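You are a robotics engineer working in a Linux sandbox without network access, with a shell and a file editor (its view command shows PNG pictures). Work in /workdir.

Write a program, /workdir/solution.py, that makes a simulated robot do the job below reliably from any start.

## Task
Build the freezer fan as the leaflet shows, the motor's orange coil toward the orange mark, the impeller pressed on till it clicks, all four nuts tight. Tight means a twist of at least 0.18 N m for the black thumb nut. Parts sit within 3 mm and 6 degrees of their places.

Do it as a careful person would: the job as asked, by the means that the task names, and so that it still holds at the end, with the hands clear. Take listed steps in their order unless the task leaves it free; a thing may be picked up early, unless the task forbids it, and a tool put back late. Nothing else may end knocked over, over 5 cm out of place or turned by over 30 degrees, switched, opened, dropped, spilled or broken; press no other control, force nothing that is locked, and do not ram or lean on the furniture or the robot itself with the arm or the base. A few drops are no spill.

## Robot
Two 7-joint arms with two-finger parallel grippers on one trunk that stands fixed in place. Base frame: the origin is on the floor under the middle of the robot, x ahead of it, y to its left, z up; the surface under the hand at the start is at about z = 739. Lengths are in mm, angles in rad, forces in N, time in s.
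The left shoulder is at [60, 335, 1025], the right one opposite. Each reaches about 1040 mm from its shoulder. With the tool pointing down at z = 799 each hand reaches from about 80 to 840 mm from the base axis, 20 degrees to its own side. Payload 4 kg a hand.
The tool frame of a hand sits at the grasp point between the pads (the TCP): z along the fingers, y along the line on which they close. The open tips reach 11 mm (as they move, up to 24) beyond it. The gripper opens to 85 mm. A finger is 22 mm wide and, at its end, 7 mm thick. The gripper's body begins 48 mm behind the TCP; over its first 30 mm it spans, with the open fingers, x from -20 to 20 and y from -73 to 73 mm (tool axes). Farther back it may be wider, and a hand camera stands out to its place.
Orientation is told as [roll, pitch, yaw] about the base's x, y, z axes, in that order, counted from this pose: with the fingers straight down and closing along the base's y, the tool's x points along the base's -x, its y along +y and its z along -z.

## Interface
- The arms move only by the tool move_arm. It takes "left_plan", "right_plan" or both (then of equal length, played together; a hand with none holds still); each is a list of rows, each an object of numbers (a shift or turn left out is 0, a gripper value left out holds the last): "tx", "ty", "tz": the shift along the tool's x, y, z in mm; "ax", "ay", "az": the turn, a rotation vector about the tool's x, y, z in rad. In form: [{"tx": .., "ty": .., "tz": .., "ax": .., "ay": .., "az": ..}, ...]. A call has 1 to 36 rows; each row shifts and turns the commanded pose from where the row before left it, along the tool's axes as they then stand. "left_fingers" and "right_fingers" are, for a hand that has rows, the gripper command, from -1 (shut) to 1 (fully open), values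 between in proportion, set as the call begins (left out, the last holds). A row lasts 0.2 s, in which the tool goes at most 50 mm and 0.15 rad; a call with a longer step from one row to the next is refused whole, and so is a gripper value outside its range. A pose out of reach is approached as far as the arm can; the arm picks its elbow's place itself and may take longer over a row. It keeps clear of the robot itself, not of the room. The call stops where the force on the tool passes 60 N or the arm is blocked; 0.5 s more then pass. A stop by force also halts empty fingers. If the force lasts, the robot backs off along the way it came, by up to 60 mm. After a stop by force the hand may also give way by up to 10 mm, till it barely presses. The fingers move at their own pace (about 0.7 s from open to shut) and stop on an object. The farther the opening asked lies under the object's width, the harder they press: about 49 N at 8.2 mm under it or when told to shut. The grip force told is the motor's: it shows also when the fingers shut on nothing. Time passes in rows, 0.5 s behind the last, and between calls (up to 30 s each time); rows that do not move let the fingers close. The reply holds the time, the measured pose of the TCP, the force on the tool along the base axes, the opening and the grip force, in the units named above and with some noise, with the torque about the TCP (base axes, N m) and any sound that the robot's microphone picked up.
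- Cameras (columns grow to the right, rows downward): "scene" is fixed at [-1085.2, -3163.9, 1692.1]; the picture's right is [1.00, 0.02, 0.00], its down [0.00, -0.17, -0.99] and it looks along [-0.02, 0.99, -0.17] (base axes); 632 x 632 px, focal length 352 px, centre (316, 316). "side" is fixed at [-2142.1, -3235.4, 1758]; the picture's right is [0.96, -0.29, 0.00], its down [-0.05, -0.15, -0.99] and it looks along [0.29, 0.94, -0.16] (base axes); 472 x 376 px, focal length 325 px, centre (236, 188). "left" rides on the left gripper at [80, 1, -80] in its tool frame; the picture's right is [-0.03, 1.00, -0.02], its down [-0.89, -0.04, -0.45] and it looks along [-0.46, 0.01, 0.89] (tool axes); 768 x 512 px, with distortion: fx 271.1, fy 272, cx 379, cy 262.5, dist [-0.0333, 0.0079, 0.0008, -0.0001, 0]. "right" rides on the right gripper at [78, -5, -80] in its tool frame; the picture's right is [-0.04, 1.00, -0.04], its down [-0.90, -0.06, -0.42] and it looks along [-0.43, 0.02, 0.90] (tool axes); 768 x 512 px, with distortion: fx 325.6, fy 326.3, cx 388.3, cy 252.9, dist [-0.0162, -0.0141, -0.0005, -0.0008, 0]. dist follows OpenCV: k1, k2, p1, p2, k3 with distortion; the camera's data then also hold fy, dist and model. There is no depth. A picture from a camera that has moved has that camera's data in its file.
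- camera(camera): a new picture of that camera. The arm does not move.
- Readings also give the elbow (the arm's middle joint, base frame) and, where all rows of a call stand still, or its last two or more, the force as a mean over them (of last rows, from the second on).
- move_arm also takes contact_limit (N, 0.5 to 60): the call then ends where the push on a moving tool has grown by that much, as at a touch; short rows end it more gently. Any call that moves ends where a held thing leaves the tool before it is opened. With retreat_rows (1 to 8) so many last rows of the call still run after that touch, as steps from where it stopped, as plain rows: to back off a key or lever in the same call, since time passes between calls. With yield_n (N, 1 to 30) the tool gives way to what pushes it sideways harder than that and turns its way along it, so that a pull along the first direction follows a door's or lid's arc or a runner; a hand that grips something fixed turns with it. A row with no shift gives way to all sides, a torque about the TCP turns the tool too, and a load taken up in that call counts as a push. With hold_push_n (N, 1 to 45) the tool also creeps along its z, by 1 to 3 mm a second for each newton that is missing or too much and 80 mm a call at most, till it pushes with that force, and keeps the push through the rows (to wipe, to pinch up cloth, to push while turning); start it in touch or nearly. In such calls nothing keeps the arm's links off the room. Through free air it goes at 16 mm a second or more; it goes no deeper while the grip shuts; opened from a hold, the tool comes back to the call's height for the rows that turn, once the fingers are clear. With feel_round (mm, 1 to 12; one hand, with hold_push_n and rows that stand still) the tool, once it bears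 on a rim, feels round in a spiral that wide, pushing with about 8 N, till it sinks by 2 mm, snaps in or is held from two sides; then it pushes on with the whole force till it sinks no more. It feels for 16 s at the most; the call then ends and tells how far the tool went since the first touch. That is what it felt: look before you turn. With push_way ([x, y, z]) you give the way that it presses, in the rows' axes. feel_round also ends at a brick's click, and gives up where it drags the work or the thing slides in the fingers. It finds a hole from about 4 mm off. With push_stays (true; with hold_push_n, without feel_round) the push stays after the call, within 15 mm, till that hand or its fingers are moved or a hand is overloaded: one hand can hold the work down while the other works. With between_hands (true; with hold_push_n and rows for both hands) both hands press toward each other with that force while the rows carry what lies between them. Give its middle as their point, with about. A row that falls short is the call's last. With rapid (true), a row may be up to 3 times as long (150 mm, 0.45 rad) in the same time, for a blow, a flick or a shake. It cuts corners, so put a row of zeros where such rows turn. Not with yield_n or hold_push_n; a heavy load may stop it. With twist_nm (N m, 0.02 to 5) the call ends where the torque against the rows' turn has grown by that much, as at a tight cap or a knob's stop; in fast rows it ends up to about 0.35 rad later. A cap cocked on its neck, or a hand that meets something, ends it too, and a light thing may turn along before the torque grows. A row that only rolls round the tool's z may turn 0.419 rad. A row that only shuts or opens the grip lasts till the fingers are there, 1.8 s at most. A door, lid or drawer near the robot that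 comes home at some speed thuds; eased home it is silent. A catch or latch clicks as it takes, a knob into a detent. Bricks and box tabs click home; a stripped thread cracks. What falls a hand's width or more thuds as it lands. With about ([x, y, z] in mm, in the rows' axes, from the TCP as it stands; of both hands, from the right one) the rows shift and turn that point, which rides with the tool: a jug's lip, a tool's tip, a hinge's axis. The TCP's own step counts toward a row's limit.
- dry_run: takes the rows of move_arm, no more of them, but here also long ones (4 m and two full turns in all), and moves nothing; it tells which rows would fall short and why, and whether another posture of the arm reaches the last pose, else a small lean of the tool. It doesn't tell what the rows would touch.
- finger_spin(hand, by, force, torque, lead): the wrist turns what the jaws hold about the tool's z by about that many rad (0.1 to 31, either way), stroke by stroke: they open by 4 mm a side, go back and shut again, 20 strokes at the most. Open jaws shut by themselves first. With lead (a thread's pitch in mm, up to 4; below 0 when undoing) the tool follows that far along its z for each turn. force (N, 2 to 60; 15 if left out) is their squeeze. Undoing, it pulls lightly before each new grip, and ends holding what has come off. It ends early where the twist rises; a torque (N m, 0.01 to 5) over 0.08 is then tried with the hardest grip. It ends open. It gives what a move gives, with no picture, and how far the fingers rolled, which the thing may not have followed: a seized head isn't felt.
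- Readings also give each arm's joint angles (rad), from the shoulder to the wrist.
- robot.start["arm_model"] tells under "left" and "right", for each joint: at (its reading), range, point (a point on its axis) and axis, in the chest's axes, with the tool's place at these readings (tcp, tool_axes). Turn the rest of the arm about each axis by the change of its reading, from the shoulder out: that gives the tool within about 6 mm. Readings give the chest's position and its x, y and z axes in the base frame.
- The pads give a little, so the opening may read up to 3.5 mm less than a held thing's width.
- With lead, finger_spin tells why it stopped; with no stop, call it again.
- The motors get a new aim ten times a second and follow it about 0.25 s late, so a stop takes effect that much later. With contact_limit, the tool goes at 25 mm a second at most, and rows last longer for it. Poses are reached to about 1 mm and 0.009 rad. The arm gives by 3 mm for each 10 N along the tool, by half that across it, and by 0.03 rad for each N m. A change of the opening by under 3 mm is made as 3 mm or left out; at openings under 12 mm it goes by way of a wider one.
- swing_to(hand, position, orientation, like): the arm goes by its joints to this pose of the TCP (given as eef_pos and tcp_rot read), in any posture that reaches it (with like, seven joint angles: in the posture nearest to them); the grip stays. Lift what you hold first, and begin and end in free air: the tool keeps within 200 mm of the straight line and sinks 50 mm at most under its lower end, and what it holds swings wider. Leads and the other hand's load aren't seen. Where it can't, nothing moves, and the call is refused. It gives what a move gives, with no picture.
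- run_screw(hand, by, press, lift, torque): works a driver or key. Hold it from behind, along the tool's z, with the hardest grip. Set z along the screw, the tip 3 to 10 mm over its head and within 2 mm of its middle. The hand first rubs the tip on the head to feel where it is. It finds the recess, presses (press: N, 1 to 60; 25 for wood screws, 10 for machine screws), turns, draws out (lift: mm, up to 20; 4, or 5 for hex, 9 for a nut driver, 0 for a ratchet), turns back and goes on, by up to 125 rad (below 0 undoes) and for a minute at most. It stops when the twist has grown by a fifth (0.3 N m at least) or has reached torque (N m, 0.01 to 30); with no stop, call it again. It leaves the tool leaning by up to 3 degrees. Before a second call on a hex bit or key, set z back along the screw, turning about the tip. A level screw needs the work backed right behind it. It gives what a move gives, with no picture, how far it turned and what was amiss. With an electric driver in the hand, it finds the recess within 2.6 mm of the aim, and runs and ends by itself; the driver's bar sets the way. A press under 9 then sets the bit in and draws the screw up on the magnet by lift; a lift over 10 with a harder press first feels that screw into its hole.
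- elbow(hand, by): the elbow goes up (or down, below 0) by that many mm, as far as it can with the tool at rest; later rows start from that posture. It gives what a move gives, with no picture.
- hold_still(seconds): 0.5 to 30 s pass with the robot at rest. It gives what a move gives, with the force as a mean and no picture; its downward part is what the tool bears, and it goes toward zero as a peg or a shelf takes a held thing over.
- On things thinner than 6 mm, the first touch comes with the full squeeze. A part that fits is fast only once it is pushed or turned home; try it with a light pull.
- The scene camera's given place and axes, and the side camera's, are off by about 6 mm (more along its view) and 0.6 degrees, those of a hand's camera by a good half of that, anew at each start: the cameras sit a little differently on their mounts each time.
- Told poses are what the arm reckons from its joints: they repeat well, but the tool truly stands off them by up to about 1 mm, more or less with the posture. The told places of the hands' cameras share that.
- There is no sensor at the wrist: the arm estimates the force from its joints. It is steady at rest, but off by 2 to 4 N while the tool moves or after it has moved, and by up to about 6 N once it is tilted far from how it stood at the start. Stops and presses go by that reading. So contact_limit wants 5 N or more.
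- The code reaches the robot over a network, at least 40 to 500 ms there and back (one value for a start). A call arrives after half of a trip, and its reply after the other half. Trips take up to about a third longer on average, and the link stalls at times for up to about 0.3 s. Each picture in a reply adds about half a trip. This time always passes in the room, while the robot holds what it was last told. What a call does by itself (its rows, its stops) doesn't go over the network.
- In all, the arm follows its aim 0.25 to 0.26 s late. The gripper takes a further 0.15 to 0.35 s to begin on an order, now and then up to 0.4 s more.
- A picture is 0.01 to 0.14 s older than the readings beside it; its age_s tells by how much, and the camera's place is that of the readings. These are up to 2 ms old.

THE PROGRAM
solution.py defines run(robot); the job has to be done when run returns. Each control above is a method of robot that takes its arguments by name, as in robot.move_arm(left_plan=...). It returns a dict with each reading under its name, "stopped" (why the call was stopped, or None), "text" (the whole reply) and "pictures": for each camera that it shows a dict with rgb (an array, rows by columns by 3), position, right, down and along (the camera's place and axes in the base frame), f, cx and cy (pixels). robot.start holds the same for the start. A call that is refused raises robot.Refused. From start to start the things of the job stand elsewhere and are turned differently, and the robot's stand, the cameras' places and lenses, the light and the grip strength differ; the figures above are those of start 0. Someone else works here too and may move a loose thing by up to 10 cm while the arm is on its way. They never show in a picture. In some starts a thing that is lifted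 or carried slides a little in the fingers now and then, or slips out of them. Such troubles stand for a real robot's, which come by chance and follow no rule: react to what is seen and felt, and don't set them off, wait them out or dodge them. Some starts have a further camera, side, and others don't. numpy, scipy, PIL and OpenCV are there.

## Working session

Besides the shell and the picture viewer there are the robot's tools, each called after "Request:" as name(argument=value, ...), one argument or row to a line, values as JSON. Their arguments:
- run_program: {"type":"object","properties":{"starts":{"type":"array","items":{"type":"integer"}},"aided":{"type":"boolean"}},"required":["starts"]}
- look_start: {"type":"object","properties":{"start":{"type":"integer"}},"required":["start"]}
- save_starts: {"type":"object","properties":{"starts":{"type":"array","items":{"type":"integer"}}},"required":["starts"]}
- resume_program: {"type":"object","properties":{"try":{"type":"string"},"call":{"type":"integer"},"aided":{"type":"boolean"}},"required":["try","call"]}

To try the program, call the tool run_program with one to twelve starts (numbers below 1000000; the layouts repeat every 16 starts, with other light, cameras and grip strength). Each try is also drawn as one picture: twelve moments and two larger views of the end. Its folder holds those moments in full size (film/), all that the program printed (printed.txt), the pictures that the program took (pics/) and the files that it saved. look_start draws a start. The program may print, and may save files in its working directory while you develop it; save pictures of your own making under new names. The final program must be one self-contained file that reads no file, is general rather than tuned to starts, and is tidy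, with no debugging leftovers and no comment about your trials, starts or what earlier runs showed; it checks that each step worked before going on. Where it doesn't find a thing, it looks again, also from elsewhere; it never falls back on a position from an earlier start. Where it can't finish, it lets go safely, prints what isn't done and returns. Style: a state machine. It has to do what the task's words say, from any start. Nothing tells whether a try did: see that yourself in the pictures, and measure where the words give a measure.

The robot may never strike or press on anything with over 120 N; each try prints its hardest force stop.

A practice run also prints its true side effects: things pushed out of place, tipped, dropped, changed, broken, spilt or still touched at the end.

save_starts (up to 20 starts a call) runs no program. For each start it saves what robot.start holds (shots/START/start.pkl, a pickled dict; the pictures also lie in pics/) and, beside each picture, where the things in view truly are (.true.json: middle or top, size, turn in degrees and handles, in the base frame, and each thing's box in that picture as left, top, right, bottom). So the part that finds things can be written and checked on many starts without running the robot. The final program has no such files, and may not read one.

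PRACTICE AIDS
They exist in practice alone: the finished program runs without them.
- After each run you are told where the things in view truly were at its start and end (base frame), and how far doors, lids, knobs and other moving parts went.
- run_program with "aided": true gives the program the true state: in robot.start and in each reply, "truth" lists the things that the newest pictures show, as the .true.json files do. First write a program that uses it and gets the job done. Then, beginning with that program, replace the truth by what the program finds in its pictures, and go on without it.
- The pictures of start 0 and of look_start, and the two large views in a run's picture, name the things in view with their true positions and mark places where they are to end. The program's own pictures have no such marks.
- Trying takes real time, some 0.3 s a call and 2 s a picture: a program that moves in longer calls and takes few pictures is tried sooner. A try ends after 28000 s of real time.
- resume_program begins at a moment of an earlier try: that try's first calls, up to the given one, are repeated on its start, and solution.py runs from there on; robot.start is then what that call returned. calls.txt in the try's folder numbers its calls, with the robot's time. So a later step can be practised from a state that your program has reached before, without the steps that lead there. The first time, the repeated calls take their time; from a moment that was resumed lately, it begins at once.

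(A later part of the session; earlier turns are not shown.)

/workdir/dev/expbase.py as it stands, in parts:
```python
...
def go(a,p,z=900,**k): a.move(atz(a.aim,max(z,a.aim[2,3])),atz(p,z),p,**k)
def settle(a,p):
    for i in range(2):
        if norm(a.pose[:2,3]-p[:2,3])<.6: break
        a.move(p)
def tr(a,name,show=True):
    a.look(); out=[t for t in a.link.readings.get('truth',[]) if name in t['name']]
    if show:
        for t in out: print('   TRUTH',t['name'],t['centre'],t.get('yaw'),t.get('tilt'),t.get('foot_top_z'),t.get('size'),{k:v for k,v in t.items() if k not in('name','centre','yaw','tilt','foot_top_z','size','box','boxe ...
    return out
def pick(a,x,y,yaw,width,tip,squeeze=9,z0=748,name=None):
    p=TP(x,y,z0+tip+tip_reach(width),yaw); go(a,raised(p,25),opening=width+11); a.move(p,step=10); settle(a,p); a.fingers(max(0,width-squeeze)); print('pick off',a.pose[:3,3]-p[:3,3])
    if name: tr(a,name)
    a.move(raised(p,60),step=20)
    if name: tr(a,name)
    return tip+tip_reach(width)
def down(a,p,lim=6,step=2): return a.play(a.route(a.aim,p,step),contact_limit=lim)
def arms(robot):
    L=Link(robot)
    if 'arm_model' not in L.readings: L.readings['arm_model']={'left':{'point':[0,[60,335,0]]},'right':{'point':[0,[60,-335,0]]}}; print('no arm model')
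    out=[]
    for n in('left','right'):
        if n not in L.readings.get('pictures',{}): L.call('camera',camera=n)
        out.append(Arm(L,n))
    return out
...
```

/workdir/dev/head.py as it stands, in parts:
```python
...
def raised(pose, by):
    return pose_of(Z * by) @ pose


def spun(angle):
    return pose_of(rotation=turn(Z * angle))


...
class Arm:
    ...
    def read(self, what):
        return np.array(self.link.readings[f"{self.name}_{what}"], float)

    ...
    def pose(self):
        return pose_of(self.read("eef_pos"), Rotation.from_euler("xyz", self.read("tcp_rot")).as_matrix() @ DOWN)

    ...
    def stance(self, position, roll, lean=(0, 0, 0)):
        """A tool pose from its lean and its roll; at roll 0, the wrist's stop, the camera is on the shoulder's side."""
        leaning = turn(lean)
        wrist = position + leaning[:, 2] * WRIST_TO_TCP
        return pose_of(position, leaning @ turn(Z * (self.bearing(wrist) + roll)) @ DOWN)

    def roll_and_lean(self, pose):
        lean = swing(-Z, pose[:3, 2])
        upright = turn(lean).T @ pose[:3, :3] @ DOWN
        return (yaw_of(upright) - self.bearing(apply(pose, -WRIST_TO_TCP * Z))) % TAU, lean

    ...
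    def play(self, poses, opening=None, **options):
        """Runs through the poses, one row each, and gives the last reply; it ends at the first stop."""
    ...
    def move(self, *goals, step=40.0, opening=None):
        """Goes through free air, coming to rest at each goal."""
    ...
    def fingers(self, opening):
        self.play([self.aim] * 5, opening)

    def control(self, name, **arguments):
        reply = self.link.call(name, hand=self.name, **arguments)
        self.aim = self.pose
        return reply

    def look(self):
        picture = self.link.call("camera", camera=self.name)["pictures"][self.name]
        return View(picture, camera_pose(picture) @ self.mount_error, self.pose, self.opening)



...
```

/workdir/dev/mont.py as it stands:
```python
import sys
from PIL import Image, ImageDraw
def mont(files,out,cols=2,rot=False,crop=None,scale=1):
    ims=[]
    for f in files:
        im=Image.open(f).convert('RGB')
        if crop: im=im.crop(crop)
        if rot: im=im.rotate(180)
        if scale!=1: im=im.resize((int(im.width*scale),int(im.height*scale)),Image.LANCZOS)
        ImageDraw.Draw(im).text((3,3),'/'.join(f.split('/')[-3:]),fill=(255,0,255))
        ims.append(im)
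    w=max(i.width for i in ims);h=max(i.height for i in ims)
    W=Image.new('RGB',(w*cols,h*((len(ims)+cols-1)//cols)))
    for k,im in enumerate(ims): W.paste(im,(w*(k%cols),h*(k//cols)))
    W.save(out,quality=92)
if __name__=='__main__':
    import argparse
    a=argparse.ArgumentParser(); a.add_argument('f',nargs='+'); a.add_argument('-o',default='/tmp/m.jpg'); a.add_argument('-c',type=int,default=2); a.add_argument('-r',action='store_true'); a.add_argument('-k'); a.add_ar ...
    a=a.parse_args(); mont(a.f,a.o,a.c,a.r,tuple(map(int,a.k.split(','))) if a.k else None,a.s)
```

```bash
cd /workdir && tail -14 runs/009_start0/calls.txt | cut -c1-200; ls runs/009_start0/pics | grep -E "(left|right).png" | tr '\n' ' '; P=runs/009_start0/pics; python3 dev/mont.py $(ls $P/*_left.png | tail -8 | sed -n '1p;3p;6p;8p') $(ls $P/*_right.png | tail -6| sed -n '1p;2p;3p;6p')  -s 0.9
```

```text
143 320.9 s camera
144 325.4 s move_arm
145 327.0 s move_arm
146 328.3 s move_arm
147 330.5 s move_arm
148 332.3 s move_arm
149 336.0 s move_arm
150 336.3 s camera
151 341.8 s move_arm
152 342.2 s camera
153 391.8 s finger_spin
154 392.1 s camera
155 452.8 s finger_spin
156 453.1 s camera
000_left.png 000_right.png 021_left.png 027_left.png 035_left.png 040_left.png 049_right.png 051_right.png 054_right.png 061_right.png 066_right.png 068_right.png 072_right.png 074_right.png 077_right.png 079_right.png 081_right.png 084_right.png 087_right.png 096_left.png 103_left.png 110_left.png 116_left.png 123_left.png 129_left.png 136_left.png 139_left.png 144_left.png 145_left.png 150_left.png 152_left.png 157_left.png 159_left.png 163_left.png 168_right.png 171_right.png 174_right.png 178_right.png 186_right.png 188_right.png 191_right.png 194_right.png 
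```

View /tmp/m.jpg

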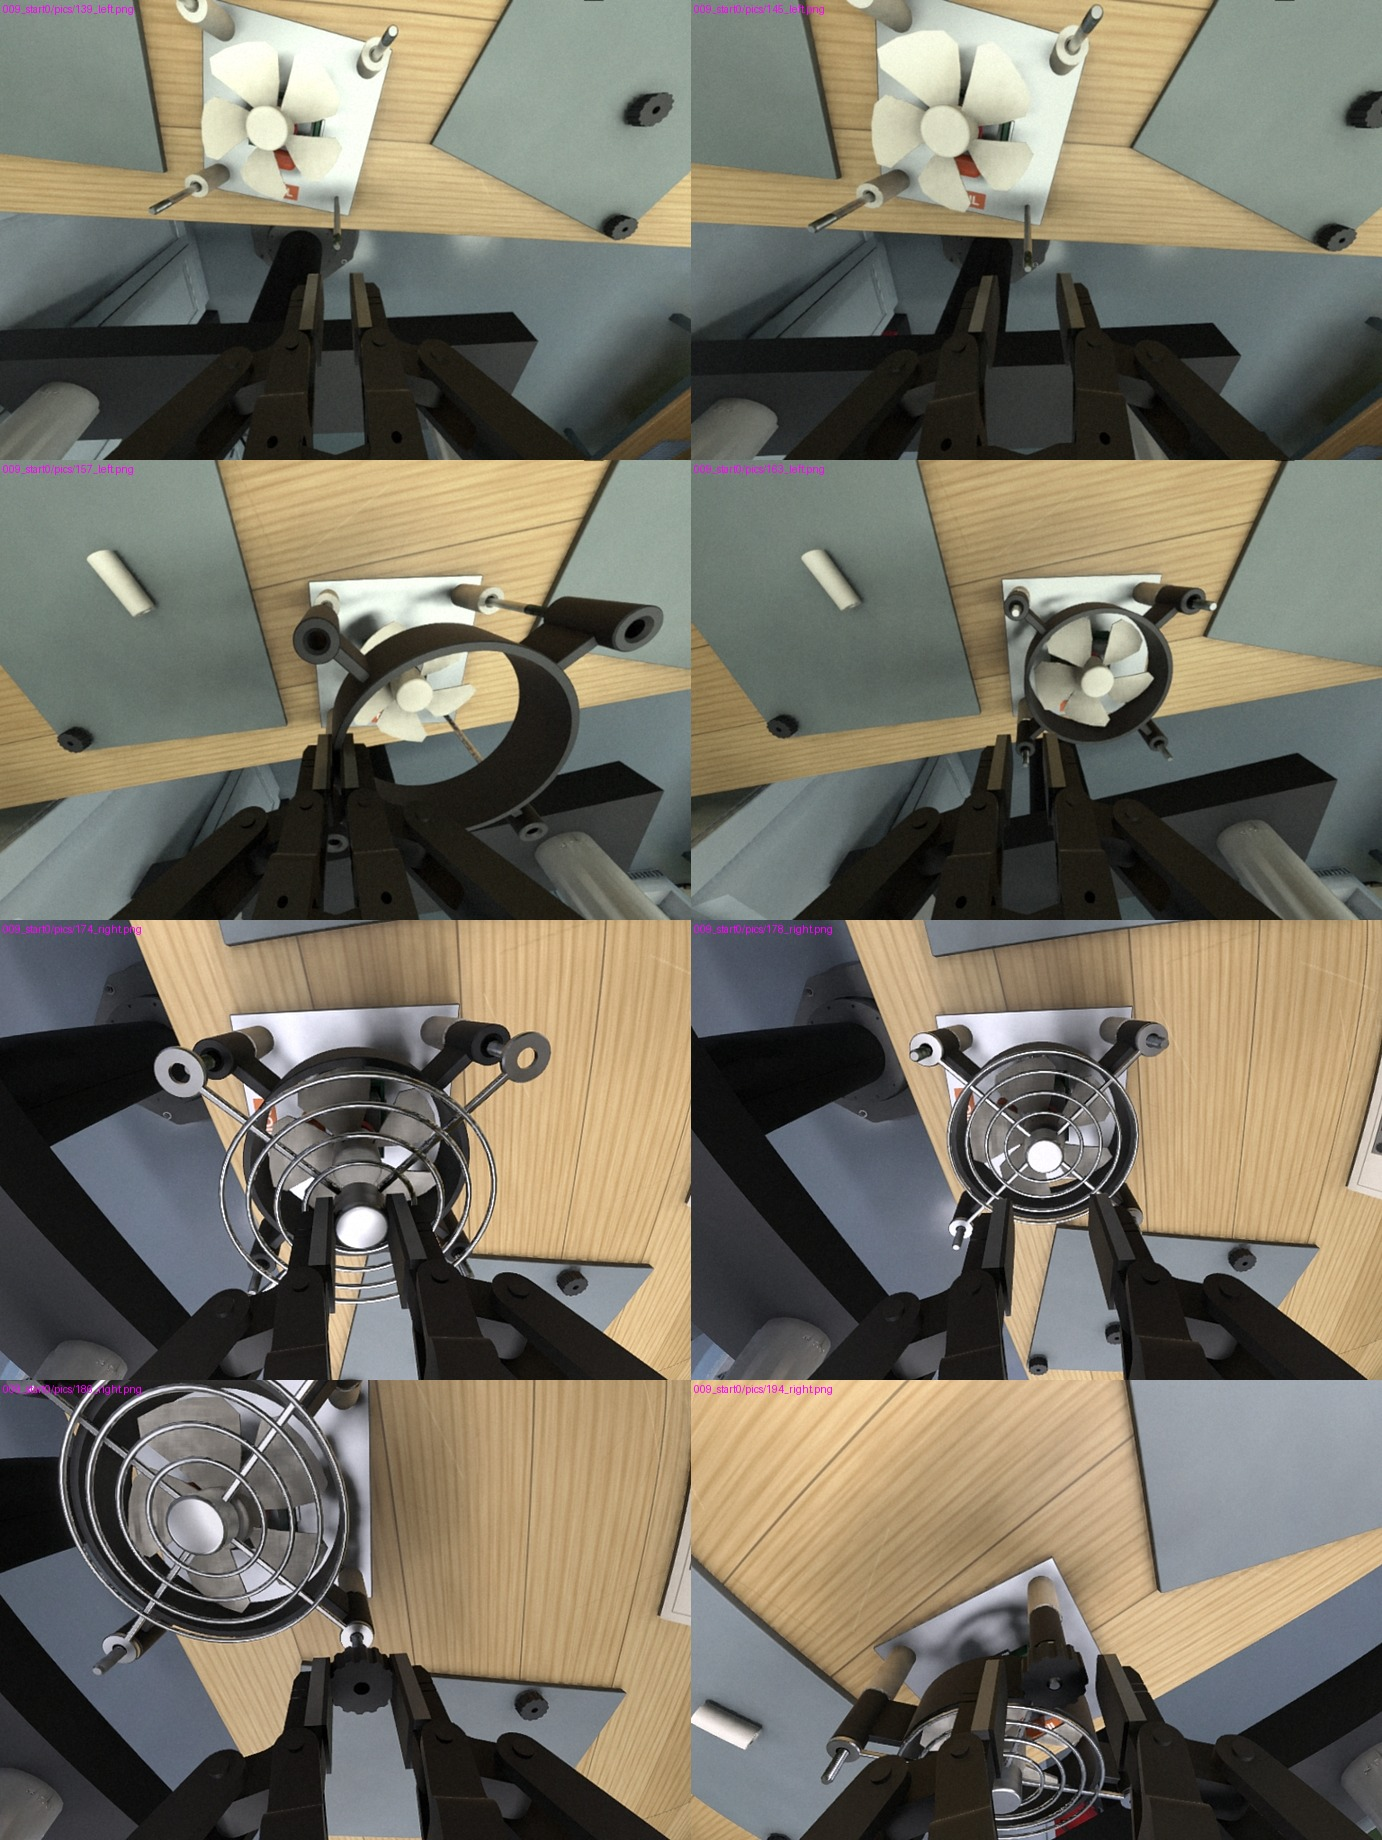

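```bash
cd /workdir && cat > dev/exp3.py <<'EOF'
def roll(a,by,step=.41,opening=None,pre=0,**k):
    n=int(np.ceil(abs(by)/step)); p=a.aim
    return a.play([p]*pre+[p@spun(by*(i+1)/n) for i in range(n)],opening,**k)
def run(robot):
    l,r=arms(robot)
    rep=r.control('finger_spin',by=20,lead=1.0,torque=.3); print(rep['text']); print({k:v for k,v in rep.items() if not k.startswith(('left','right','text','truth','pictures'))}); tr(r,'nut'); tr(r,'plate')
    print('roll',r.roll_and_lean(r.pose))
    r.fingers(10); print(r.read('moment')); roll(r,.3,.02,twist_nm=.3); print(r.read('moment')); r.play([r.aim]*3); tr(r,'nut'); tr(r,'plate'); r.fingers(36); r.move(raised(r.aim,40))
    print('NUT2'); h=pick(r,652,-361,-105,26,4.5); t=tr(r,'plate'); p=r.stance(np.array([555,-73.5,850.4+h]),5.8); go(r,raised(p,6)); settle(r,raised(p,6)); r.look(); down(r,raised(p,-18),step=2); print('seat',r.pose[2,3]-p[2,3]); tr(r,'nut')
    base=r.aim.copy()
    for i in range(8):
        rep=roll(r,5.3,twist_nm=.15); print(r.read('moment'),r.read('joint angles'))
        tr(r,'nut'); 
        if rep['stopped']: 
            r.play([r.aim]*3); tr(r,'plate')
            if i>3: break
        roll(r,r.roll_and_lean(r.aim)[0]-5.8,opening=35,pre=3); base=raised(base,-.85); r.play([base]*4,22)
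    r.fingers(10); print(r.read('moment')); roll(r,.3,.02,twist_nm=.3); print(r.read('moment')); r.play([r.aim]*3); tr(r,'nut'); tr(r,'plate'); r.fingers(36); r.move(raised(r.aim,40)); tr(r,'')
EOF
cat dev/head.py dev/expbase.py dev/exp3.py > solution.py
```

```text
(no output)
```

Request:
resume_program(
  try="009_start0",
  call=155,
  aided=true,
)

```text
start 0: the program ran to its end; ended at 651 s after 64 calls; force stops 0; side effects: none; picture: runs/010_start0/film.png
truly, at the start (base frame, mm): fan base plate middle [625.0, -153.0, 795.0], turned -139.0 degrees; motor cushion middle [501.0, 60.0, 755.0], turned -100.0 degrees; fan motor middle [501.0, 153.0, 780.0], turned -67.0 degrees; drip ring middle [690.0, -402.0, 753.0], turned 125.0 degrees; fan shroud middle [701.0, 56.0, 766.0], turned -176.0 degrees; fan guard middle [676.0, -545.0, 756.0], turned -169.0 degrees; fan spacer middle [564.0, 235.0, 772.0], turned -42.0 degrees; fan spacer middle [580.0, 131.0, 772.0], turned -92.0 degrees; fan spacer middle [746.0, 209.0, 772.0], turned 178.0 degrees; fan spacer middle [581.0, 163.0, 772.0], turned 97.0 degrees; fan impeller middle [495.0, -359.0, 762.0], turned -63.0 degrees; black thumb nut middle [485.0, -444.0, 755.0], turned -25.0 degrees; black thumb nut middle [502.0, 250.0, 755.0], turned -61.0 degrees; black thumb nut middle [652.0, -361.0, 755.0], turned 131.0 degrees; black thumb nut middle [366.0, -476.0, 755.0], turned -97.0 degrees; fan motor board middle [627.0, 121.0, 744.0], turned -100.0 degrees
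truly, at the end (base frame, mm): fan base plate middle [485.0, -113.0, 795.0], turned -109.0 degrees; motor cushion middle [485.0, -113.0, 753.0], turned -109.0 degrees; fan motor middle [478.0, -111.0, 782.0], turned -109.0 degrees; drip ring middle [485.0, -113.0, 792.0], turned 66.0 degrees; fan shroud middle [485.0, -113.0, 812.0], turned 161.0 degrees; fan guard middle [485.0, -113.0, 838.0], turned 161.0 degrees; fan spacer middle [562.0, -75.0, 770.0], turned -94.0 degrees; fan spacer middle [448.0, -37.0, 770.0], turned 175.0 degrees; fan spacer middle [620.0, 88.0, 757.0], turned 98.0 degrees; fan impeller middle [486.0, -113.0, 812.0], turned -66.0 degrees; black thumb nut middle [522.0, -189.0, 840.0], turned -72.0 degrees; black thumb nut middle [502.0, 250.0, 755.0], turned -61.0 degrees; black thumb nut middle [477.0, -16.0, 752.0], turned -136.0 degrees; cleaning cupboard first door middle [205.0, 477.0, 953.0], turned to 0.0 degrees (shut 0.0, open 95.0); fan motor board middle [627.0, 121.0, 744.0], turned -100.0 degrees; fan leaflet middle [898.0, -112.0, 872.0], turned -96.0 degrees
truly, parts that move: cleaning cupboard first door turns from 0 (shut) to 95 (open) degrees: 0 at the start, 0 to 0 on the way, 0 at the end
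lan': 15, 'twist_nm': 0.3} [555.7, -72.9, 870.8] [-0.002, -0.009, -0.307] F [-0.7, -0.1, -1.0] Mz -0.02 w 10.0 0.1  (8.5s)
[ 0.04 -0.09 -0.02]
#59 645.5 r move_a {'plan': 3} [555.7, -72.8, 871.2] [-0.002, -0.009, -0.306] F [-0.8, -0.1, -1.0] Mz -0.04 w 10.0 0.1  (0.8s)
   TRUTH black thumb nut [522.0, -189.0, 840.0] -72.0 0 [833.0, 848.0] [26.0, 26.0, 15.0] {}
   TRUTH black thumb nut [502.0, 250.0, 755.0] -61.0 0 [748.0, 762.0] [26.0, 26.0, 15.0] {}
   TRUTH black thumb nut [477.0, -16.0, 752.0] -136.0 90 [735.0, 769.0] [26.0, 26.0, 15.0] {}
   TRUTH fan base plate [485.0, -113.0, 795.0] -109.0 0 [739.0, 850.0] [155.0, 155.0, 110.0] {}
#62 649.0 r move_a {'plan': 5, 'fingers': -0.15} [555.7, -72.8, 871.2] [-0.002, -0.009, -0.307] F [-0.9, -0.1, -1.0] Mz -0.05 w 35.9 0.2  (1.5s)
#63 650.3 r move_a {'plan': 2} [555.4, -72.9, 911.4] [0.002, -0.005, -0.305] F [0.6, -0.6, -1.0] Mz 0.1 w 35.9 0.2  (0.8s)
   TRUTH fan base plate [485.0, -113.0, 795.0] -109.0 0 [739.0, 850.0] [155.0, 155.0, 110.0] {}
   TRUTH motor cushion [485.0, -113.0, 753.0] -109.0 0 [746.0, 760.0] [60.0, 48.0, 14.0] {}
   TRUTH fan motor [478.0, -111.0, 782.0] -109.0 0 [750.0, 815.0] [48.0, 53.0, 65.0] {}
   TRUTH drip ring [485.0, -113.0, 792.0] 66.0 0 [787.0, 797.0] [29.0, 29.0, 10.0] {}
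   TRUTH fan shroud [485.0, -113.0, 812.0] 161.0 0 [795.0, 830.0] [138.0, 138.0, 36.0] {}
   TRUTH fan guard [485.0, -113.0, 838.0] 161.0 0 [830.0, 846.0] [138.0, 138.0, 15.0] {}
   TRUTH fan spacer [562.0, -75.0, 770.0] -94.0 0 [746.0, 795.0] [19.0, 18.0, 48.0] {}
   TRUTH fan spacer [448.0, -37.0, 770.0] 175.0 0 [746.0, 795.0] [19.0, 18.0, 48.0] {}
   TRUTH fan spacer [620.0, 88.0, 757.0] 98.0 90 [744.0, 770.0] [19.0, 18.0, 48.0] {}
   TRUTH fan impeller [486.0, -113.0, 812.0] -66.0 0 [798.0, 826.0] [100.0, 100.0, 28.0] {}
   TRUTH black thumb nut [522.0, -189.0, 840.0] -72.0 0 [833.0, 848.0] [26.0, 26.0, 15.0] {}
   TRUTH black thumb nut [502.0, 250.0, 755.0] -61.0 0 [748.0, 762.0] [26.0, 26.0, 15.0] {}
   TRUTH black thumb nut [477.0, -16.0, 752.0] -136.0 90 [735.0, 769.0] [26.0, 26.0, 15.0] {}
   TRUTH cleaning cupboard first door [205.0, 477.0, 953.0] None None None None {'handles': [[45.0, 450.0, 929.0]], 'moves': 'turns', 'axis': [0.0, 0.0, 1.0], 'pivot': [390.0, 450.0, -1.0], 'now': 0.0, 'shut_open': [0.0, 95.0]}
   TRUTH fan motor board [627.0, 121.0, 744.0] -100.0 0 [739.0, 748.0] [270.0, 332.0, 8.0] {}
   TRUTH fan leaflet [898.0, -112.0, 872.0] -96.0 0 [739.0, 1005.0] [420.0, 193.0, 265.0] {}
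```

```bash
cd /workdir; cat > dev/show.sh <<'EOF'
sed -E "s/move_a //; s/\{'plan': /{/; s/\[-?0\.0[0-9]*, -?0\.0[0-9]*, (-?[0-9.]+)\]/\1/; s/'contact_limit'/cl/; s/'fingers'/f/; s/stopped in row/row/; s/ \[[0-9., ]*\] \{\}//" "$@" | grep -v "{2}" | cut -c1-260
EOF
d=$(ls -d runs/* | tail -1); echo $d; bash dev/show.sh $d/printed.txt | grep -v "755.0\]" | grep -v "^left_"
```

```text
runs/010_start0
#3 499.1 r finger {'by': 20, 'lead': 1.0, 'torque': 0.3} [521.6, -189.8, 865.2] 1.747 F [0.8, -0.3, -0.7] Mz 0.02 w 37.7 0.1 fingers rolled: 7.784 | strokes: 5 | stopped: the twist at the wrist rose to the torque asked for (109.4s)
time_s: 499.1
right_eef_pos: [521.6, -189.8, 865.2]
right_tcp_rot: 1.747
right_ft_force: [0.8, -0.3, -0.7]
right_mean force: [0.95, -0.17, -0.67]
right_moment: [0.11, 0.09, 0.02]
right_width: 37.7
right_grasp_force: 0.1
right_joint angles: [0.604, 0.641, 0.485, 1.644, -0.34, 0.958, -1.393]
right_elbow: [272.1, -191.1, 1360.9]
chest position: [0.0, 0.1, 1024.7]
chest axes: [[1.0, 0.0, 0.0], [0.0, 1.0, 0.0], 1.0]
fingers rolled: 7.784
strokes: 5
stopped: the twist at the wrist rose to the torque asked for
{'stopped': 'the twist at the wrist rose to the torque asked for', 'time_s': 499.1, 'chest position': [0.0, 0.1, 1024.7], 'chest axes': [[1.0, 0.0, 0.0], [0.0, 1.0, 0.0], 1.0], 'fingers rolled': 7.784, 'strokes': 5}
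   TRUTH black thumb nut [521.0, -189.0, 840.0] -65.0 0 [833.0, 848.0]
   TRUTH fan base plate [481.0, -115.0, 795.0] -107.0 0 [739.0, 850.0]
roll (np.float64(1.440996793464822), array([-0.01,  0.01,  0.  ]))
#6 502.6 r {5, f: -0.76} [521.5, -189.9, 865.2] 1.745 F [-1.0, -1.1, -0.4] Mz -0.06 w 24.8 48.8  (5.6s)
[ 0.2  -0.45 -0.06]
#7 506.1 r {15, 'twist_nm': 0.3} [521.4, -190.2, 865.2] 1.611 F [-2.6, 0.4, -0.2] Mz 0.12 w 24.8 49.5 row 8 (right hand): the torque grew by the amount asked; the commanded pose is now the measured one (13.8s)
[-0.11 -0.4   0.12]
#8 507.6 r {3} [521.3, -190.1, 865.1] 1.611 F [0.8, -0.2, -1.5] Mz 0.15 w 24.8 49.4  (5.4s)
   TRUTH black thumb nut [521.0, -190.0, 840.0] -72.0 0 [833.0, 848.0]
   TRUTH fan base plate [484.0, -114.0, 795.0] -109.0 0 [739.0, 850.0]
#11 510.9 r {5, f: -0.15} [521.5, -189.9, 864.9] 1.613 F [0.1, -0.2, -1.2] Mz 0.1 w 35.5 0.2  (4.6s)
NUT2
#13 518.8 r {29, f: -0.13} [652.0, -360.9, 802.0] -1.829 F [-0.1, -0.8, -1.2] Mz -0.01 w 35.5 0.0  (3.5s)
#14 520.4 r {4} [652.0, -360.9, 776.6] -1.829 F [-0.5, -0.7, 0.8] Mz 0.05 w 35.5 0.1  (0.9s)
#15 522.8 r {5, f: -0.6} [652.0, -360.9, 776.9] -1.829 F [-0.6, -0.7, 0.8] Mz 0.04 w 25.2 43.0  (2.0s)
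pick off [0.   0.1  0.21]
#16 524.7 r {5} [651.9, -360.5, 836.7] -1.829 F [-0.4, -0.6, -1.6] Mz -0.03 w 25.2 43.2  (1.8s)
   TRUTH fan base plate [484.0, -114.0, 795.0] -109.0 0 [739.0, 850.0]
#18 530.0 r {20} [556.2, -73.4, 885.2] -0.002 F [-0.3, -0.6, -0.8] Mz 0.01 w 25.2 43.5  (4.8s)
#21 534.0 r {13, cl: 6} [555.8, -73.1, 878.7] -0.004 F [-0.3, -1.1, 0.6] Mz 0.07 w 25.2 43.7 row 7 (right hand): TOUCH (3.6s)
seat -0.39038376857217827
   TRUTH black thumb nut [521.0, -190.0, 840.0] -72.0 0 [833.0, 848.0]
   TRUTH black thumb nut [557.0, -73.0, 857.0] -125.0 0 [850.0, 864.0]
#23 540.1 r {13, 'twist_nm': 0.15} [555.1, -73.5, 879.0] 0.986 F [0.7, 0.9, -1.3] Mz 0.12 w 25.2 42.9  (10.5s)
[-0.09  0.    0.12] [ 1.04  1.01  1.24  1.36 -0.94  1.41 -1.99]
   TRUTH black thumb nut [521.0, -190.0, 840.0] -72.0 0 [833.0, 848.0]
   TRUTH black thumb nut [556.0, -72.0, 857.0] -68.0 0 [850.0, 864.0]
#25 547.0 r {16, f: -0.18} [556.0, -73.6, 878.7] 0.005 F [-0.4, -0.5, -0.3] Mz 0.01 w 35.1 0.1 heard: thud (5.1s)
#26 548.6 r {4, f: -0.48} [555.8, -73.9, 877.4] 0.003 F [-0.5, 0.1, -0.4] Mz 0.0 w 22.6 0.1  (0.9s)
#27 553.9 r {13, 'twist_nm': 0.15} [555.4, -73.0, 877.5] 0.979 F [-0.7, -1.2, -0.2] Mz 0.0 w 21.8 0.1  (2.9s)
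[ 0.28 -0.19  0.  ] [ 1.04  1.01  1.24  1.36 -0.95  1.41 -1.99]
   TRUTH black thumb nut [521.0, -190.0, 840.0] -72.0 0 [833.0, 848.0]
#29 560.7 r {16, f: -0.18} [555.9, -73.8, 877.5] 0.004 F [-0.5, 0.2, -1.1] Mz -0.12 w 35.1 0.1  (3.6s)
#30 562.4 r {4, f: -0.48} [555.7, -73.6, 877.5] 0.002 F [-0.6, 0.1, -1.0] Mz -0.12 w 21.8 0.1  (1.0s)
#31 563.5 r {13, 'twist_nm': 0.15} [556.3, -74.2, 876.8] -0.098 F [-1.0, 0.6, -0.3] Mz -0.02 w 21.8 0.0 row 2 (right hand): the torque grew by the amount asked; the commanded pose is now the measured one (0.7s)
[-0.03 -0.26 -0.02] [-0.03  1.03 -1.14  1.3   0.92  1.36  1.96]
   TRUTH black thumb nut [521.0, -190.0, 840.0] -72.0 0 [833.0, 848.0]
   TRUTH black thumb nut [477.0, -16.0, 752.0] -136.0 90 [735.0, 769.0]
#33 565.5 r {3} [556.1, -74.2, 875.8] -0.096 F [-0.9, 0.2, -0.7] Mz 0.09 w 21.8 0.2  (0.9s)
   TRUTH fan base plate [484.0, -114.0, 795.0] -109.0 0 [739.0, 850.0]
#35 568.1 r {4, f: -0.18} [556.2, -73.8, 876.1] -0.004 F [-0.7, 0.2, -0.1] Mz 0.11 w 35.1 0.0  (1.2s)
#36 569.8 r {4, f: -0.48} [555.6, -72.6, 875.7] -0.003 F [-0.2, -0.9, -0.8] Mz 0.02 w 21.8 0.1  (0.9s)
#37 575.0 r {13, 'twist_nm': 0.15} [555.1, -72.5, 874.9] 0.974 F [-0.3, -0.3, 0.1] Mz 0.12 w 21.8 0.1  (3.1s)
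[ 0.   -0.11  0.12] [ 1.04  0.99  1.2   1.37 -0.92  1.37 -2.01]
   TRUTH black thumb nut [521.0, -190.0, 840.0] -72.0 0 [833.0, 848.0]
#39 581.7 r {16, f: -0.18} [555.5, -72.4, 875.7] 0.005 F [0.3, 0.0, -1.4] Mz 0.02 w 35.1 0.1  (3.8s)
#40 583.4 r {4, f: -0.48} [555.4, -72.4, 874.3] -0.007 F [-0.2, -0.7, -1.3] Mz 0.04 w 21.8 0.0  (0.9s)
#41 588.5 r {13, 'twist_nm': 0.15} [555.1, -72.0, 874.8] 0.972 F [-0.3, -1.3, -0.9] Mz -0.04 w 21.8 0.0  (3.1s)
[ 0.24 -0.23 -0.04] [ 1.04  0.99  1.2   1.37 -0.92  1.37 -2.01]
   TRUTH black thumb nut [521.0, -190.0, 840.0] -72.0 0 [833.0, 848.0]
   TRUTH black thumb nut [477.0, -16.0, 752.0] -136.0 90 [735.0, 769.0]
#43 595.2 r {16, f: -0.18} [555.9, -72.3, 874.6] 0.005 F [-0.5, -0.7, -1.3] Mz -0.01 w 35.1 0.1  (3.6s)
#44 596.8 r {4, f: -0.48} [555.7, -72.2, 873.3] -0.007 F [-1.2, -0.4, -0.4] Mz 0.11 w 21.8 0.1  (1.1s)
#45 602.1 r {13, 'twist_nm': 0.15} [555.2, -72.3, 873.6] 0.979 F [-0.6, -0.8, -1.1] Mz 0.05 w 21.8 0.1  (3.0s)
[ 0.13 -0.11  0.05] [ 1.04  0.99  1.2   1.37 -0.92  1.37 -2.  ]
   TRUTH black thumb nut [521.0, -190.0, 840.0] -72.0 0 [833.0, 848.0]
#47 608.9 r {16, f: -0.18} [555.6, -73.0, 873.7] -0.002 F [-0.1, 0.2, -0.6] Mz -0.02 w 35.1 0.0  (3.7s)
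#48 610.6 r {4, f: -0.48} [555.5, -72.4, 872.5] -0.009 F [0.0, -0.6, -0.9] Mz 0.11 w 21.8 0.1  (0.9s)
#49 615.8 r {13, 'twist_nm': 0.15} [555.5, -72.1, 872.9] 0.978 F [0.3, -0.1, -1.3] Mz 0.01 w 21.8 0.0  (3.1s)
[-0.06 -0.09  0.01] [ 1.01  0.95  1.11  1.37 -0.85  1.32 -2.05]
   TRUTH black thumb nut [521.0, -190.0, 840.0] -72.0 0 [833.0, 848.0]
   TRUTH black thumb nut [477.0, -16.0, 752.0] -136.0 90 [735.0, 769.0]
#51 622.6 r {16, f: -0.18} [556.1, -72.8, 873.0] 0.005 F [-1.8, 0.3, -0.9] Mz 0.04 w 35.1 0.0  (3.8s)
#52 624.3 r {4, f: -0.48} [555.8, -72.6, 871.3] -0.007 F [-1.0, -0.2, 0.2] Mz 0.08 w 21.8 0.0  (0.9s)
#53 629.5 r {13, 'twist_nm': 0.15} [555.0, -71.9, 872.1] 0.977 F [-0.4, -0.9, 0.7] Mz -0.01 w 21.8 0.1  (3.2s)
[ 0.19 -0.22 -0.01] [ 1.04  1.    1.19  1.37 -0.92  1.37 -2.01]
   TRUTH black thumb nut [521.0, -190.0, 840.0] -72.0 0 [833.0, 848.0]
#55 636.3 r {16, f: -0.18} [555.2, -72.1, 871.8] 0.0 F [-0.8, -0.8, -0.9] Mz 0.07 w 35.1 0.1  (4.1s)
#56 638.0 r {4, f: -0.48} [555.2, -72.4, 870.8] -0.002 F [-0.7, -1.3, -0.4] Mz -0.03 w 21.8 0.0  (0.9s)
#57 640.2 r {5, f: -0.76} [555.3, -72.9, 870.8] -0.002 F [-0.3, -2.4, -0.2] Mz -0.04 w 10.4 0.5  (5.2s)
[ 0.12 -0.18 -0.04]
#58 644.1 r {15, 'twist_nm': 0.3} [555.7, -72.9, 870.8] -0.307 F [-0.7, -0.1, -1.0] Mz -0.02 w 10.0 0.1  (8.5s)
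[ 0.04 -0.09 -0.02]
#59 645.5 r {3} [555.7, -72.8, 871.2] -0.306 F [-0.8, -0.1, -1.0] Mz -0.04 w 10.0 0.1  (0.8s)
   TRUTH black thumb nut [522.0, -189.0, 840.0] -72.0 0 [833.0, 848.0]
   TRUTH black thumb nut [477.0, -16.0, 752.0] -136.0 90 [735.0, 769.0]
   TRUTH fan base plate [485.0, -113.0, 795.0] -109.0 0 [739.0, 850.0]
#62 649.0 r {5, f: -0.15} [555.7, -72.8, 871.2] -0.307 F [-0.9, -0.1, -1.0] Mz -0.05 w 35.9 0.2  (1.5s)
   TRUTH fan base plate [485.0, -113.0, 795.0] -109.0 0 [739.0, 850.0]
   TRUTH motor cushion [485.0, -113.0, 753.0] -109.0 0 [746.0, 760.0]
   TRUTH fan motor [478.0, -111.0, 782.0] -109.0 0 [750.0, 815.0]
   TRUTH drip ring [485.0, -113.0, 792.0] 66.0 0 [787.0, 797.0]
   TRUTH fan shroud [485.0, -113.0, 812.0] 161.0 0 [795.0, 830.0]
   TRUTH fan guard [485.0, -113.0, 838.0] 161.0 0 [830.0, 846.0]
   TRUTH fan spacer [562.0, -75.0, 770.0] -94.0 0 [746.0, 795.0]
   TRUTH fan spacer [448.0, -37.0, 770.0] 175.0 0 [746.0, 795.0]
   TRUTH fan spacer [620.0, 88.0, 757.0] 98.0 90 [744.0, 770.0]
   TRUTH fan impeller [486.0, -113.0, 812.0] -66.0 0 [798.0, 826.0]
   TRUTH black thumb nut [522.0, -189.0, 840.0] -72.0 0 [833.0, 848.0]
   TRUTH black thumb nut [477.0, -16.0, 752.0] -136.0 90 [735.0, 769.0]
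   TRUTH cleaning cupboard first door [205.0, 477.0, 953.0] None None None None {'handles': [[45.0, 450.0, 929.0]], 'moves': 'turns', 'axis': 1.0, 'pivot': [390.0, 450.0, -1.0], 'now': 0.0, 'shut_open': [0.0, 95.0]}
   TRUTH fan motor board [627.0, 121.0, 744.0] -100.0 0 [739.0, 748.0]
   TRUTH fan leaflet [898.0, -112.0, 872.0] -96.0 0 [739.0, 1005.0]
```

```bash
cd /workdir && df -h . | tail -1; cat dev/ba1.py; cat dev/dims.py; cat runs/009_start0/pics/021_left.json
```

```text
/dev/vda        252G  1.8G   80G   3% /
import numpy as np, pickle
from scipy.spatial.transform import Rotation as Rot
from scipy.optimize import least_squares
np.set_printoptions(precision=2,suppress=True,linewidth=160)
M0,V=pickle.load(open('/tmp/M.pkl','rb'))
R=np.array([v['R'] for v in V]);P=np.array([v['p'] for v in V]);TR=np.array([v['TR'] for v in V])
def tri(pa,da,pb,db):
    n=np.cross(da,db); nn=(n*n).sum(1); b=pb-pa
    ta=(np.cross(b,db)*n).sum(1)/nn; tb=(np.cross(b,da)*n).sum(1)/nn
    return (b*n).sum(1)/np.sqrt(nn),pa+da*ta[:,None]
am=pickle.load(open('shots/0/start.pkl','rb'))['arm_model']['right']
def axes(q):
    Rr=np.eye(3);t=np.array([0,0,1024.7]);A=[];Pt=[]
    for k in range(7):
        a=Rr@am['axis'][k];p=Rr@am['point'][k]+t;A.append(a);Pt.append(p)
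        S=Rot.from_rotvec(a*(q[k]-am['at'][k])).as_matrix();Rr=S@Rr;t=S@(t-p)+p
    return np.array(A),np.array(Pt),Rr@am['tcp']+t
AX=[axes(v['read']['right_joint angles']) for v in V]
print('fk err',np.std([a[2]-v['Tp'] for a,v in zip(AX,V)],0))
A=np.array([a[0] for a in AX]);JP=np.array([a[1] for a in AX]);JV=np.cross(A,P[:,None]-JP)
def cams(x):
    dq=x[11:18]*1e-3
    return Rot.from_rotvec(np.einsum('vjk,j->vk',A,dq)).as_matrix()@R@Rot.from_rotvec(x[3:6]*1e-3).as_matrix(),P+TR@x[:3]+np.einsum('vjk,j->vk',JV,dq)
def res(x,M,sig,full=False):
    i,j=M[:,0].astype(int),M[:,1].astype(int); Rc,Pc=cams(x)
    def fix(n):
        n=n.copy(); r2=(n[:,:2]**2).sum(1,keepdims=True); n[:,:2]=n[:,:2]*(1+x[6]*1e-3+x[9]*1e-3*r2)+x[7:9]/325; n[:,1]*=1+x[10]*1e-3; return n
    e,X=tri(Pc[i],np.einsum('nab,nb->na',Rc[i],fix(M[:,2:5])),Pc[j],np.einsum('nab,nb->na',Rc[j],fix(M[:,5:8])))
    e=e/M[:,8]*325
    if full: return e,X
    return np.r_[np.sign(e)*np.sqrt(np.log1p((e/.3)**2)),x/sig]
def fit(M,sig):
    r=least_squares(res,np.zeros(18),args=(M,np.array(sig)),x_scale=np.array(sig)); e,X=res(r.x,M,sig,True)
    print(len(M),'cost %.1f med %.3f'%(r.cost,np.median(abs(e))),r.x,'z %.2f'%np.median(X[abs(X[:,2]-739)<4,2])); return r.x
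if __name__=='__main__':
    t=1e-4
    s0=[4]*3+[8]*3+[t]*12
    for n in(6,10,46): fit(M0[M0[:,0]<n],s0)
    fit(M0[M0[:,1]>=10],s0)
    fit(M0,[4]*3+[8]*3+[10,2,2,10,3]+[t]*7)
    fit(M0,[4]*3+[8]*3+[t]*5+[2]*7)
    x=fit(M0,[4]*3+[8]*3+[10,2,2,10,3]+[2]*7)
    x=fit(M0,[4]*3+[8]*3+[t,2,2,t,t]+[2]*7)
    pickle.dump((x,cams(x)),open('/tmp/cams.pkl','wb'))
import pickle,sys
exec(''.join(open(f'src/{n}.py').read() for n in('a_geometry','b_shapes','c_view')))
from PIL import Image
np.set_printoptions(precision=2,suppress=True,linewidth=160)
VV=pickle.load(open('dev/geoviews.pkl','rb'))
def mk(v):
    c=v['cam'];r=v['read']
    return View(c,pose_of(c['position'],np.array([c['right'],c['down'],c['along']]).T),pose_of(r['right_eef_pos'],Rotation.from_euler('xyz',r['right_tcp_rot']).as_matrix()@DOWN),85)
V=[mk(v) for v in VV]
def tri(pa,pb):
    T=pose_of((495,-359,748),turn(Z*np.radians(-63)));A=np.zeros((3,3));b=np.zeros(3)
    for i,p in((14,pa),(16,pb)):
        e=apply(inverse(T),V[i].eye);d=unit(np.array([(p[0]-249.5)*.2405,(249.5-p[1])*.2405,28])-e);M=np.eye(3)-np.outer(d,d);A+=M;b+=M@e
    return np.linalg.solve(A,b)
def pts(E,T,v):
    P=apply(T,E[:,:3]);D=E[:,3:6]@T[:3,:3].T
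    return P+E[:,6:]*unit(np.cross(D,P-v.eye)),D
TILES=[]
def fit(name,fn,d,pos,yaw,views,half=90):
    keys=list(d);x=np.array([*pos,np.radians(yaw)*50]+[d[k] for k in keys],float);x0=x.copy()
    sig=np.array([3,3,.05,2]+[1.5]*len(keys))
    def build(x):
        S,E=fn(**dict(zip(keys,x[4:])));return S,np.vstack(E),pose_of(x[:3],turn(Z*x[3]/50))
    for s in(2.5,2,1.5,1,1,.7,.7):
        S,E,T=build(x);B=[build(x+1e-4*e) for e in np.eye(len(x))];H=np.diag(1/sig**2);g=(x0-x)/sig**2;dr=[]
        for i in views:
            v=V[i];P,D=pts(E,T,v);bk=inverse(T)
            ok=v.shows(P)&(sum(so.crossed(apply(bk,v.eye),apply(bk,P+.25*np.sign(E[:,6:])*unit(np.cross(D,P-v.eye)))) for so in S)<1.2)
            uv=v.project(P[ok]);t=unit(v.project(P[ok]+.1*D[ok])-uv);n=t[:,::-1]*(1,-1)
            o,w=v.edges_across(uv,n,8);w=w*np.exp(-.5*(o/s)**2);W=w.sum(1);r=(w*o).sum(1)/(W+1e-9);W=W/(W+.1)
            J=np.array([((v.project(pts(e,tt,v)[0][ok])-uv)*n).sum(1)/1e-4 if len(e)==len(E) else 0*r for _,e,tt in B]).T
            H+=J.T@(J*W[:,None])*.3;g+=J.T@(W*r)*.3;dr.append((v,uv,W))
        x+=np.linalg.solve(H,g)
    print(name,x[:3],round(np.degrees(x[3]/50),1),{k:round(float(a),2) for k,a in zip(keys,x[4:])},'inl %.2f'%np.mean(np.concatenate([d[2] for d in dr])))
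    for v,uv,W in dr[:1]:
        c=(uv.min(0)+uv.max(0))/2;k=440/np.ptp(uv,axis=0).max();M=np.array([[k,0,250-k*c[0]],[0,k,250-k*c[1]]])
        im=cv2.warpAffine((255*(v.rgb/255)**.7).astype(np.uint8),M,(500,500),flags=cv2.INTER_CUBIC)
        for p,w in zip((uv-c)*k+250,W): cv2.circle(im,tuple(np.round(p).astype(int)),1,(0,255,0) if w>.5 else (255,0,255),-1)
        TILES.append(im)
def plate(h,t,p,r,top,rx,ry,rw,lx,ly,rt,mx,my,mc):
    st=corners_of(p,p);ribs=[(rw,ly,(rx,0)),(rw,ly,(-rx,0)),(lx,rw,(0,ry)),(lx,rw,(0,-ry))]
    return [block(h,h,0,t)]+[tube(r,t,top,a) for a in st],[frame(h,h,t),frame(h,h,0.4),frame(mx,my,t,(0,mc))]+[rod(r,t,top-1,a) for a in st]+[circle(r-.2,top-.7,a,12) for a in st]+[frame(a,b,rt,c) for a,b,c in ribs]
fit('plate',plate,dict(h=77.3,t=5,p=60.2,r=3,top=110.4,rx=32.3,ry=26.6,rw=1.5,lx=14.8,ly=12,rt=8.5,mx=19.4,my=7.8,mc=-63.5),(625,-153,739.4),-139,[10,11,12,13,43,0,3,6,8])
def cush(a,b,h,c,d,f): return [block(a,b,0,f),block(a,b,f,h,hole=(c,d))],[frame(a,b,h),frame(a,b,0),frame(c,d,h),frame(c,d,f)]+[rod(0,0,h,q) for q in corners_of(a,b)]
fit('cush',cush,dict(a=29.8,b=24,h=13.5,c=25.5,d=20,f=4),(501,60,747.8),-100,[26,27,28,29,30,31,32,33,42])
def motor(a,b,h,cx,cy,c0,c1,br,bh,r,top):
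    e=b+cy
    return [block(a,b,0,h),block(cx-1,cy/2-1,c0+1,c1-1,(0,-b-cy/2+1)),tube(br,h,bh),tube(r,bh,top)],[frame(a,b,h),frame(a,b,0),circle(br,bh),rod(r,bh+4,top-1),circle(r-.3,top-1,count=12)]+[rod(0,0,h,q) for q in corners_of(a,b)]+[line([(-cx+4,-e+4,z),(cx-4,-e+4,z)],radius=4.) for z in(c0+4,c1-4)]+[line([(x,-e+4,c0+4),(x,-e+4,c1-4)],radius=4.) for x in(cx-4,4-cx)]
fit('motor',motor,dict(a=24,b=18.5,h=31,cx=15.4,cy=16,c0=8,c1=31,br=10.6,bh=34,r=2.9,top=65),(501+8*np.cos(np.radians(23)),153+8*np.sin(np.radians(23)),747.8),-67,[34,30,31,32,33,35,36,37,42,26,27,28,29])
def cyl(r,h,b): return [tube(r,0,h,bore=b)],[circle(r,h),circle(r,0),circle(b,h,count=16),rod(r,0,h)]
fit('ring',cyl,dict(r=14.4,h=9.6,b=4.2),(690,-402,747.8),0,[18,19,20,21,45])
fit('nut',cyl,dict(r=12.8,h=14.5,b=3),(652,-361,747.8),0,[18,19,20,21])
fit('spacer',cyl,dict(r=9.5,h=48.2,b=4.5),(580,131,747.8),0,[34,35,36,37,42,30,31,32,33])
def shroud(ro,ri,h,p,br,bh,bb,w,wh):
    st=corners_of(p,p);an=PI/4+np.arange(4)*PI/2
    return [tube(ro,0,h,bore=ri)]+[tube(br,0,bh,a,bb) for a in st]+[block(11,w,0,wh,polar(67,a),a) for a in an],[circle(r,z,count=100) for r in(ro,ri) for z in(0,h)]+[e for a in st for e in(circle(br,bh,a,20),circle(br,0,a,20),circle(bb,bh,a,12),rod(br,0,bh,a))]+[line(apply(spun(a),np.array([(59,y,z),(76,y,z)]))) for a in an for y in(w,-w) for z in(0,wh)]
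fit('shroud',shroud,dict(ro=58,ri=54,h=33,p=60.2,br=8.7,bh=35.7,bb=4.6,w=2.8,wh=25),(701,56,747.8),-176,[38,39,40,41,42,34,35])
def guard(p,er,eb,eh,kr,kh,w,wz,r1,r2,r3,r4,sz):
    st=corners_of(p,p);an=PI/4+np.arange(4)*PI/2
    return [tube(kr,0,kh)]+[tube(er,0,eh,a,eb) for a in st],[circle(r,wz,count=n,radius=w) for r,n in((r1,40),(r2,50),(r3,60),(r4,80))]+[e for a in st for e in(circle(er,eh,a,20),circle(er,0,a,20),circle(eb,eh,a,12))]+[line(polar(np.array([14,75]),a,sz),radius=w) for a in an]+[circle(kr-.5,kh-.5),rod(kr,2,kh-1)]
fit('guard',guard,dict(p=60.2,er=8.7,eb=3.8,eh=2.4,kr=12.5,kh=15.4,w=1.2,wz=3.4,r1=23.5,r2=35,r3=46.5,r4=58,sz=1.3),(676,-545,747.8),-169,[22,23,24,25,45])
if __name__=='__main__':
    for a,b in(((308,263),(288,203)),((398,186),(378,130)),((428,194),(411,139)),((435,345),(385,220)),((411,366),(367,238))): q=tri(a,b);print(q,norm(q[:2]),np.degrees(np.arctan2(q[1],q[0])))
def imp(r,h,**k):
    B=np.array(list(k.values())).reshape(-1,3)
    return [tube(r,0,h)],[circle(r-.4,h-.4),rod(r,20,h-1)]+[line(apply(spun(a*TAU/5),B)) for a in range(5)]
B=[(12,4,19.5),(26,11,22),(39,19,23),(46.5,17.5,21.5),(49.3,8,17),(49.3,-6,10),(47,-16,5),(40,-18,3),(26,-11,4),(12,-4,7)]
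fit('imp',imp,dict(r=13,h=28,**{f'{c}{i}':v for i,p in enumerate(B) for c,v in zip('xyz',p)}),(495,-359,747.8),-63,[14,15,16,17,44,0,1,2,3,4,5])
Image.fromarray(np.vstack([np.hstack(TILES[k:k+3]) for k in (0,3,6)])).save('/tmp/m.jpg',quality=92)
{"position": [523.9, -43.4, 865.0], "right": [0.9546, -0.2968, 0.0262], "down": [-0.2757, -0.8462, 0.456], "along": [-0.1131, -0.4425, -0.8896], "f": 271.1, "cx": 379.0, "cy": 262.5, "fy": 272.0, "dist": [-0.0333, 0.0079, 0.0008, -0.0001, 0], "model": "radial", "age_s": 0.024}
```

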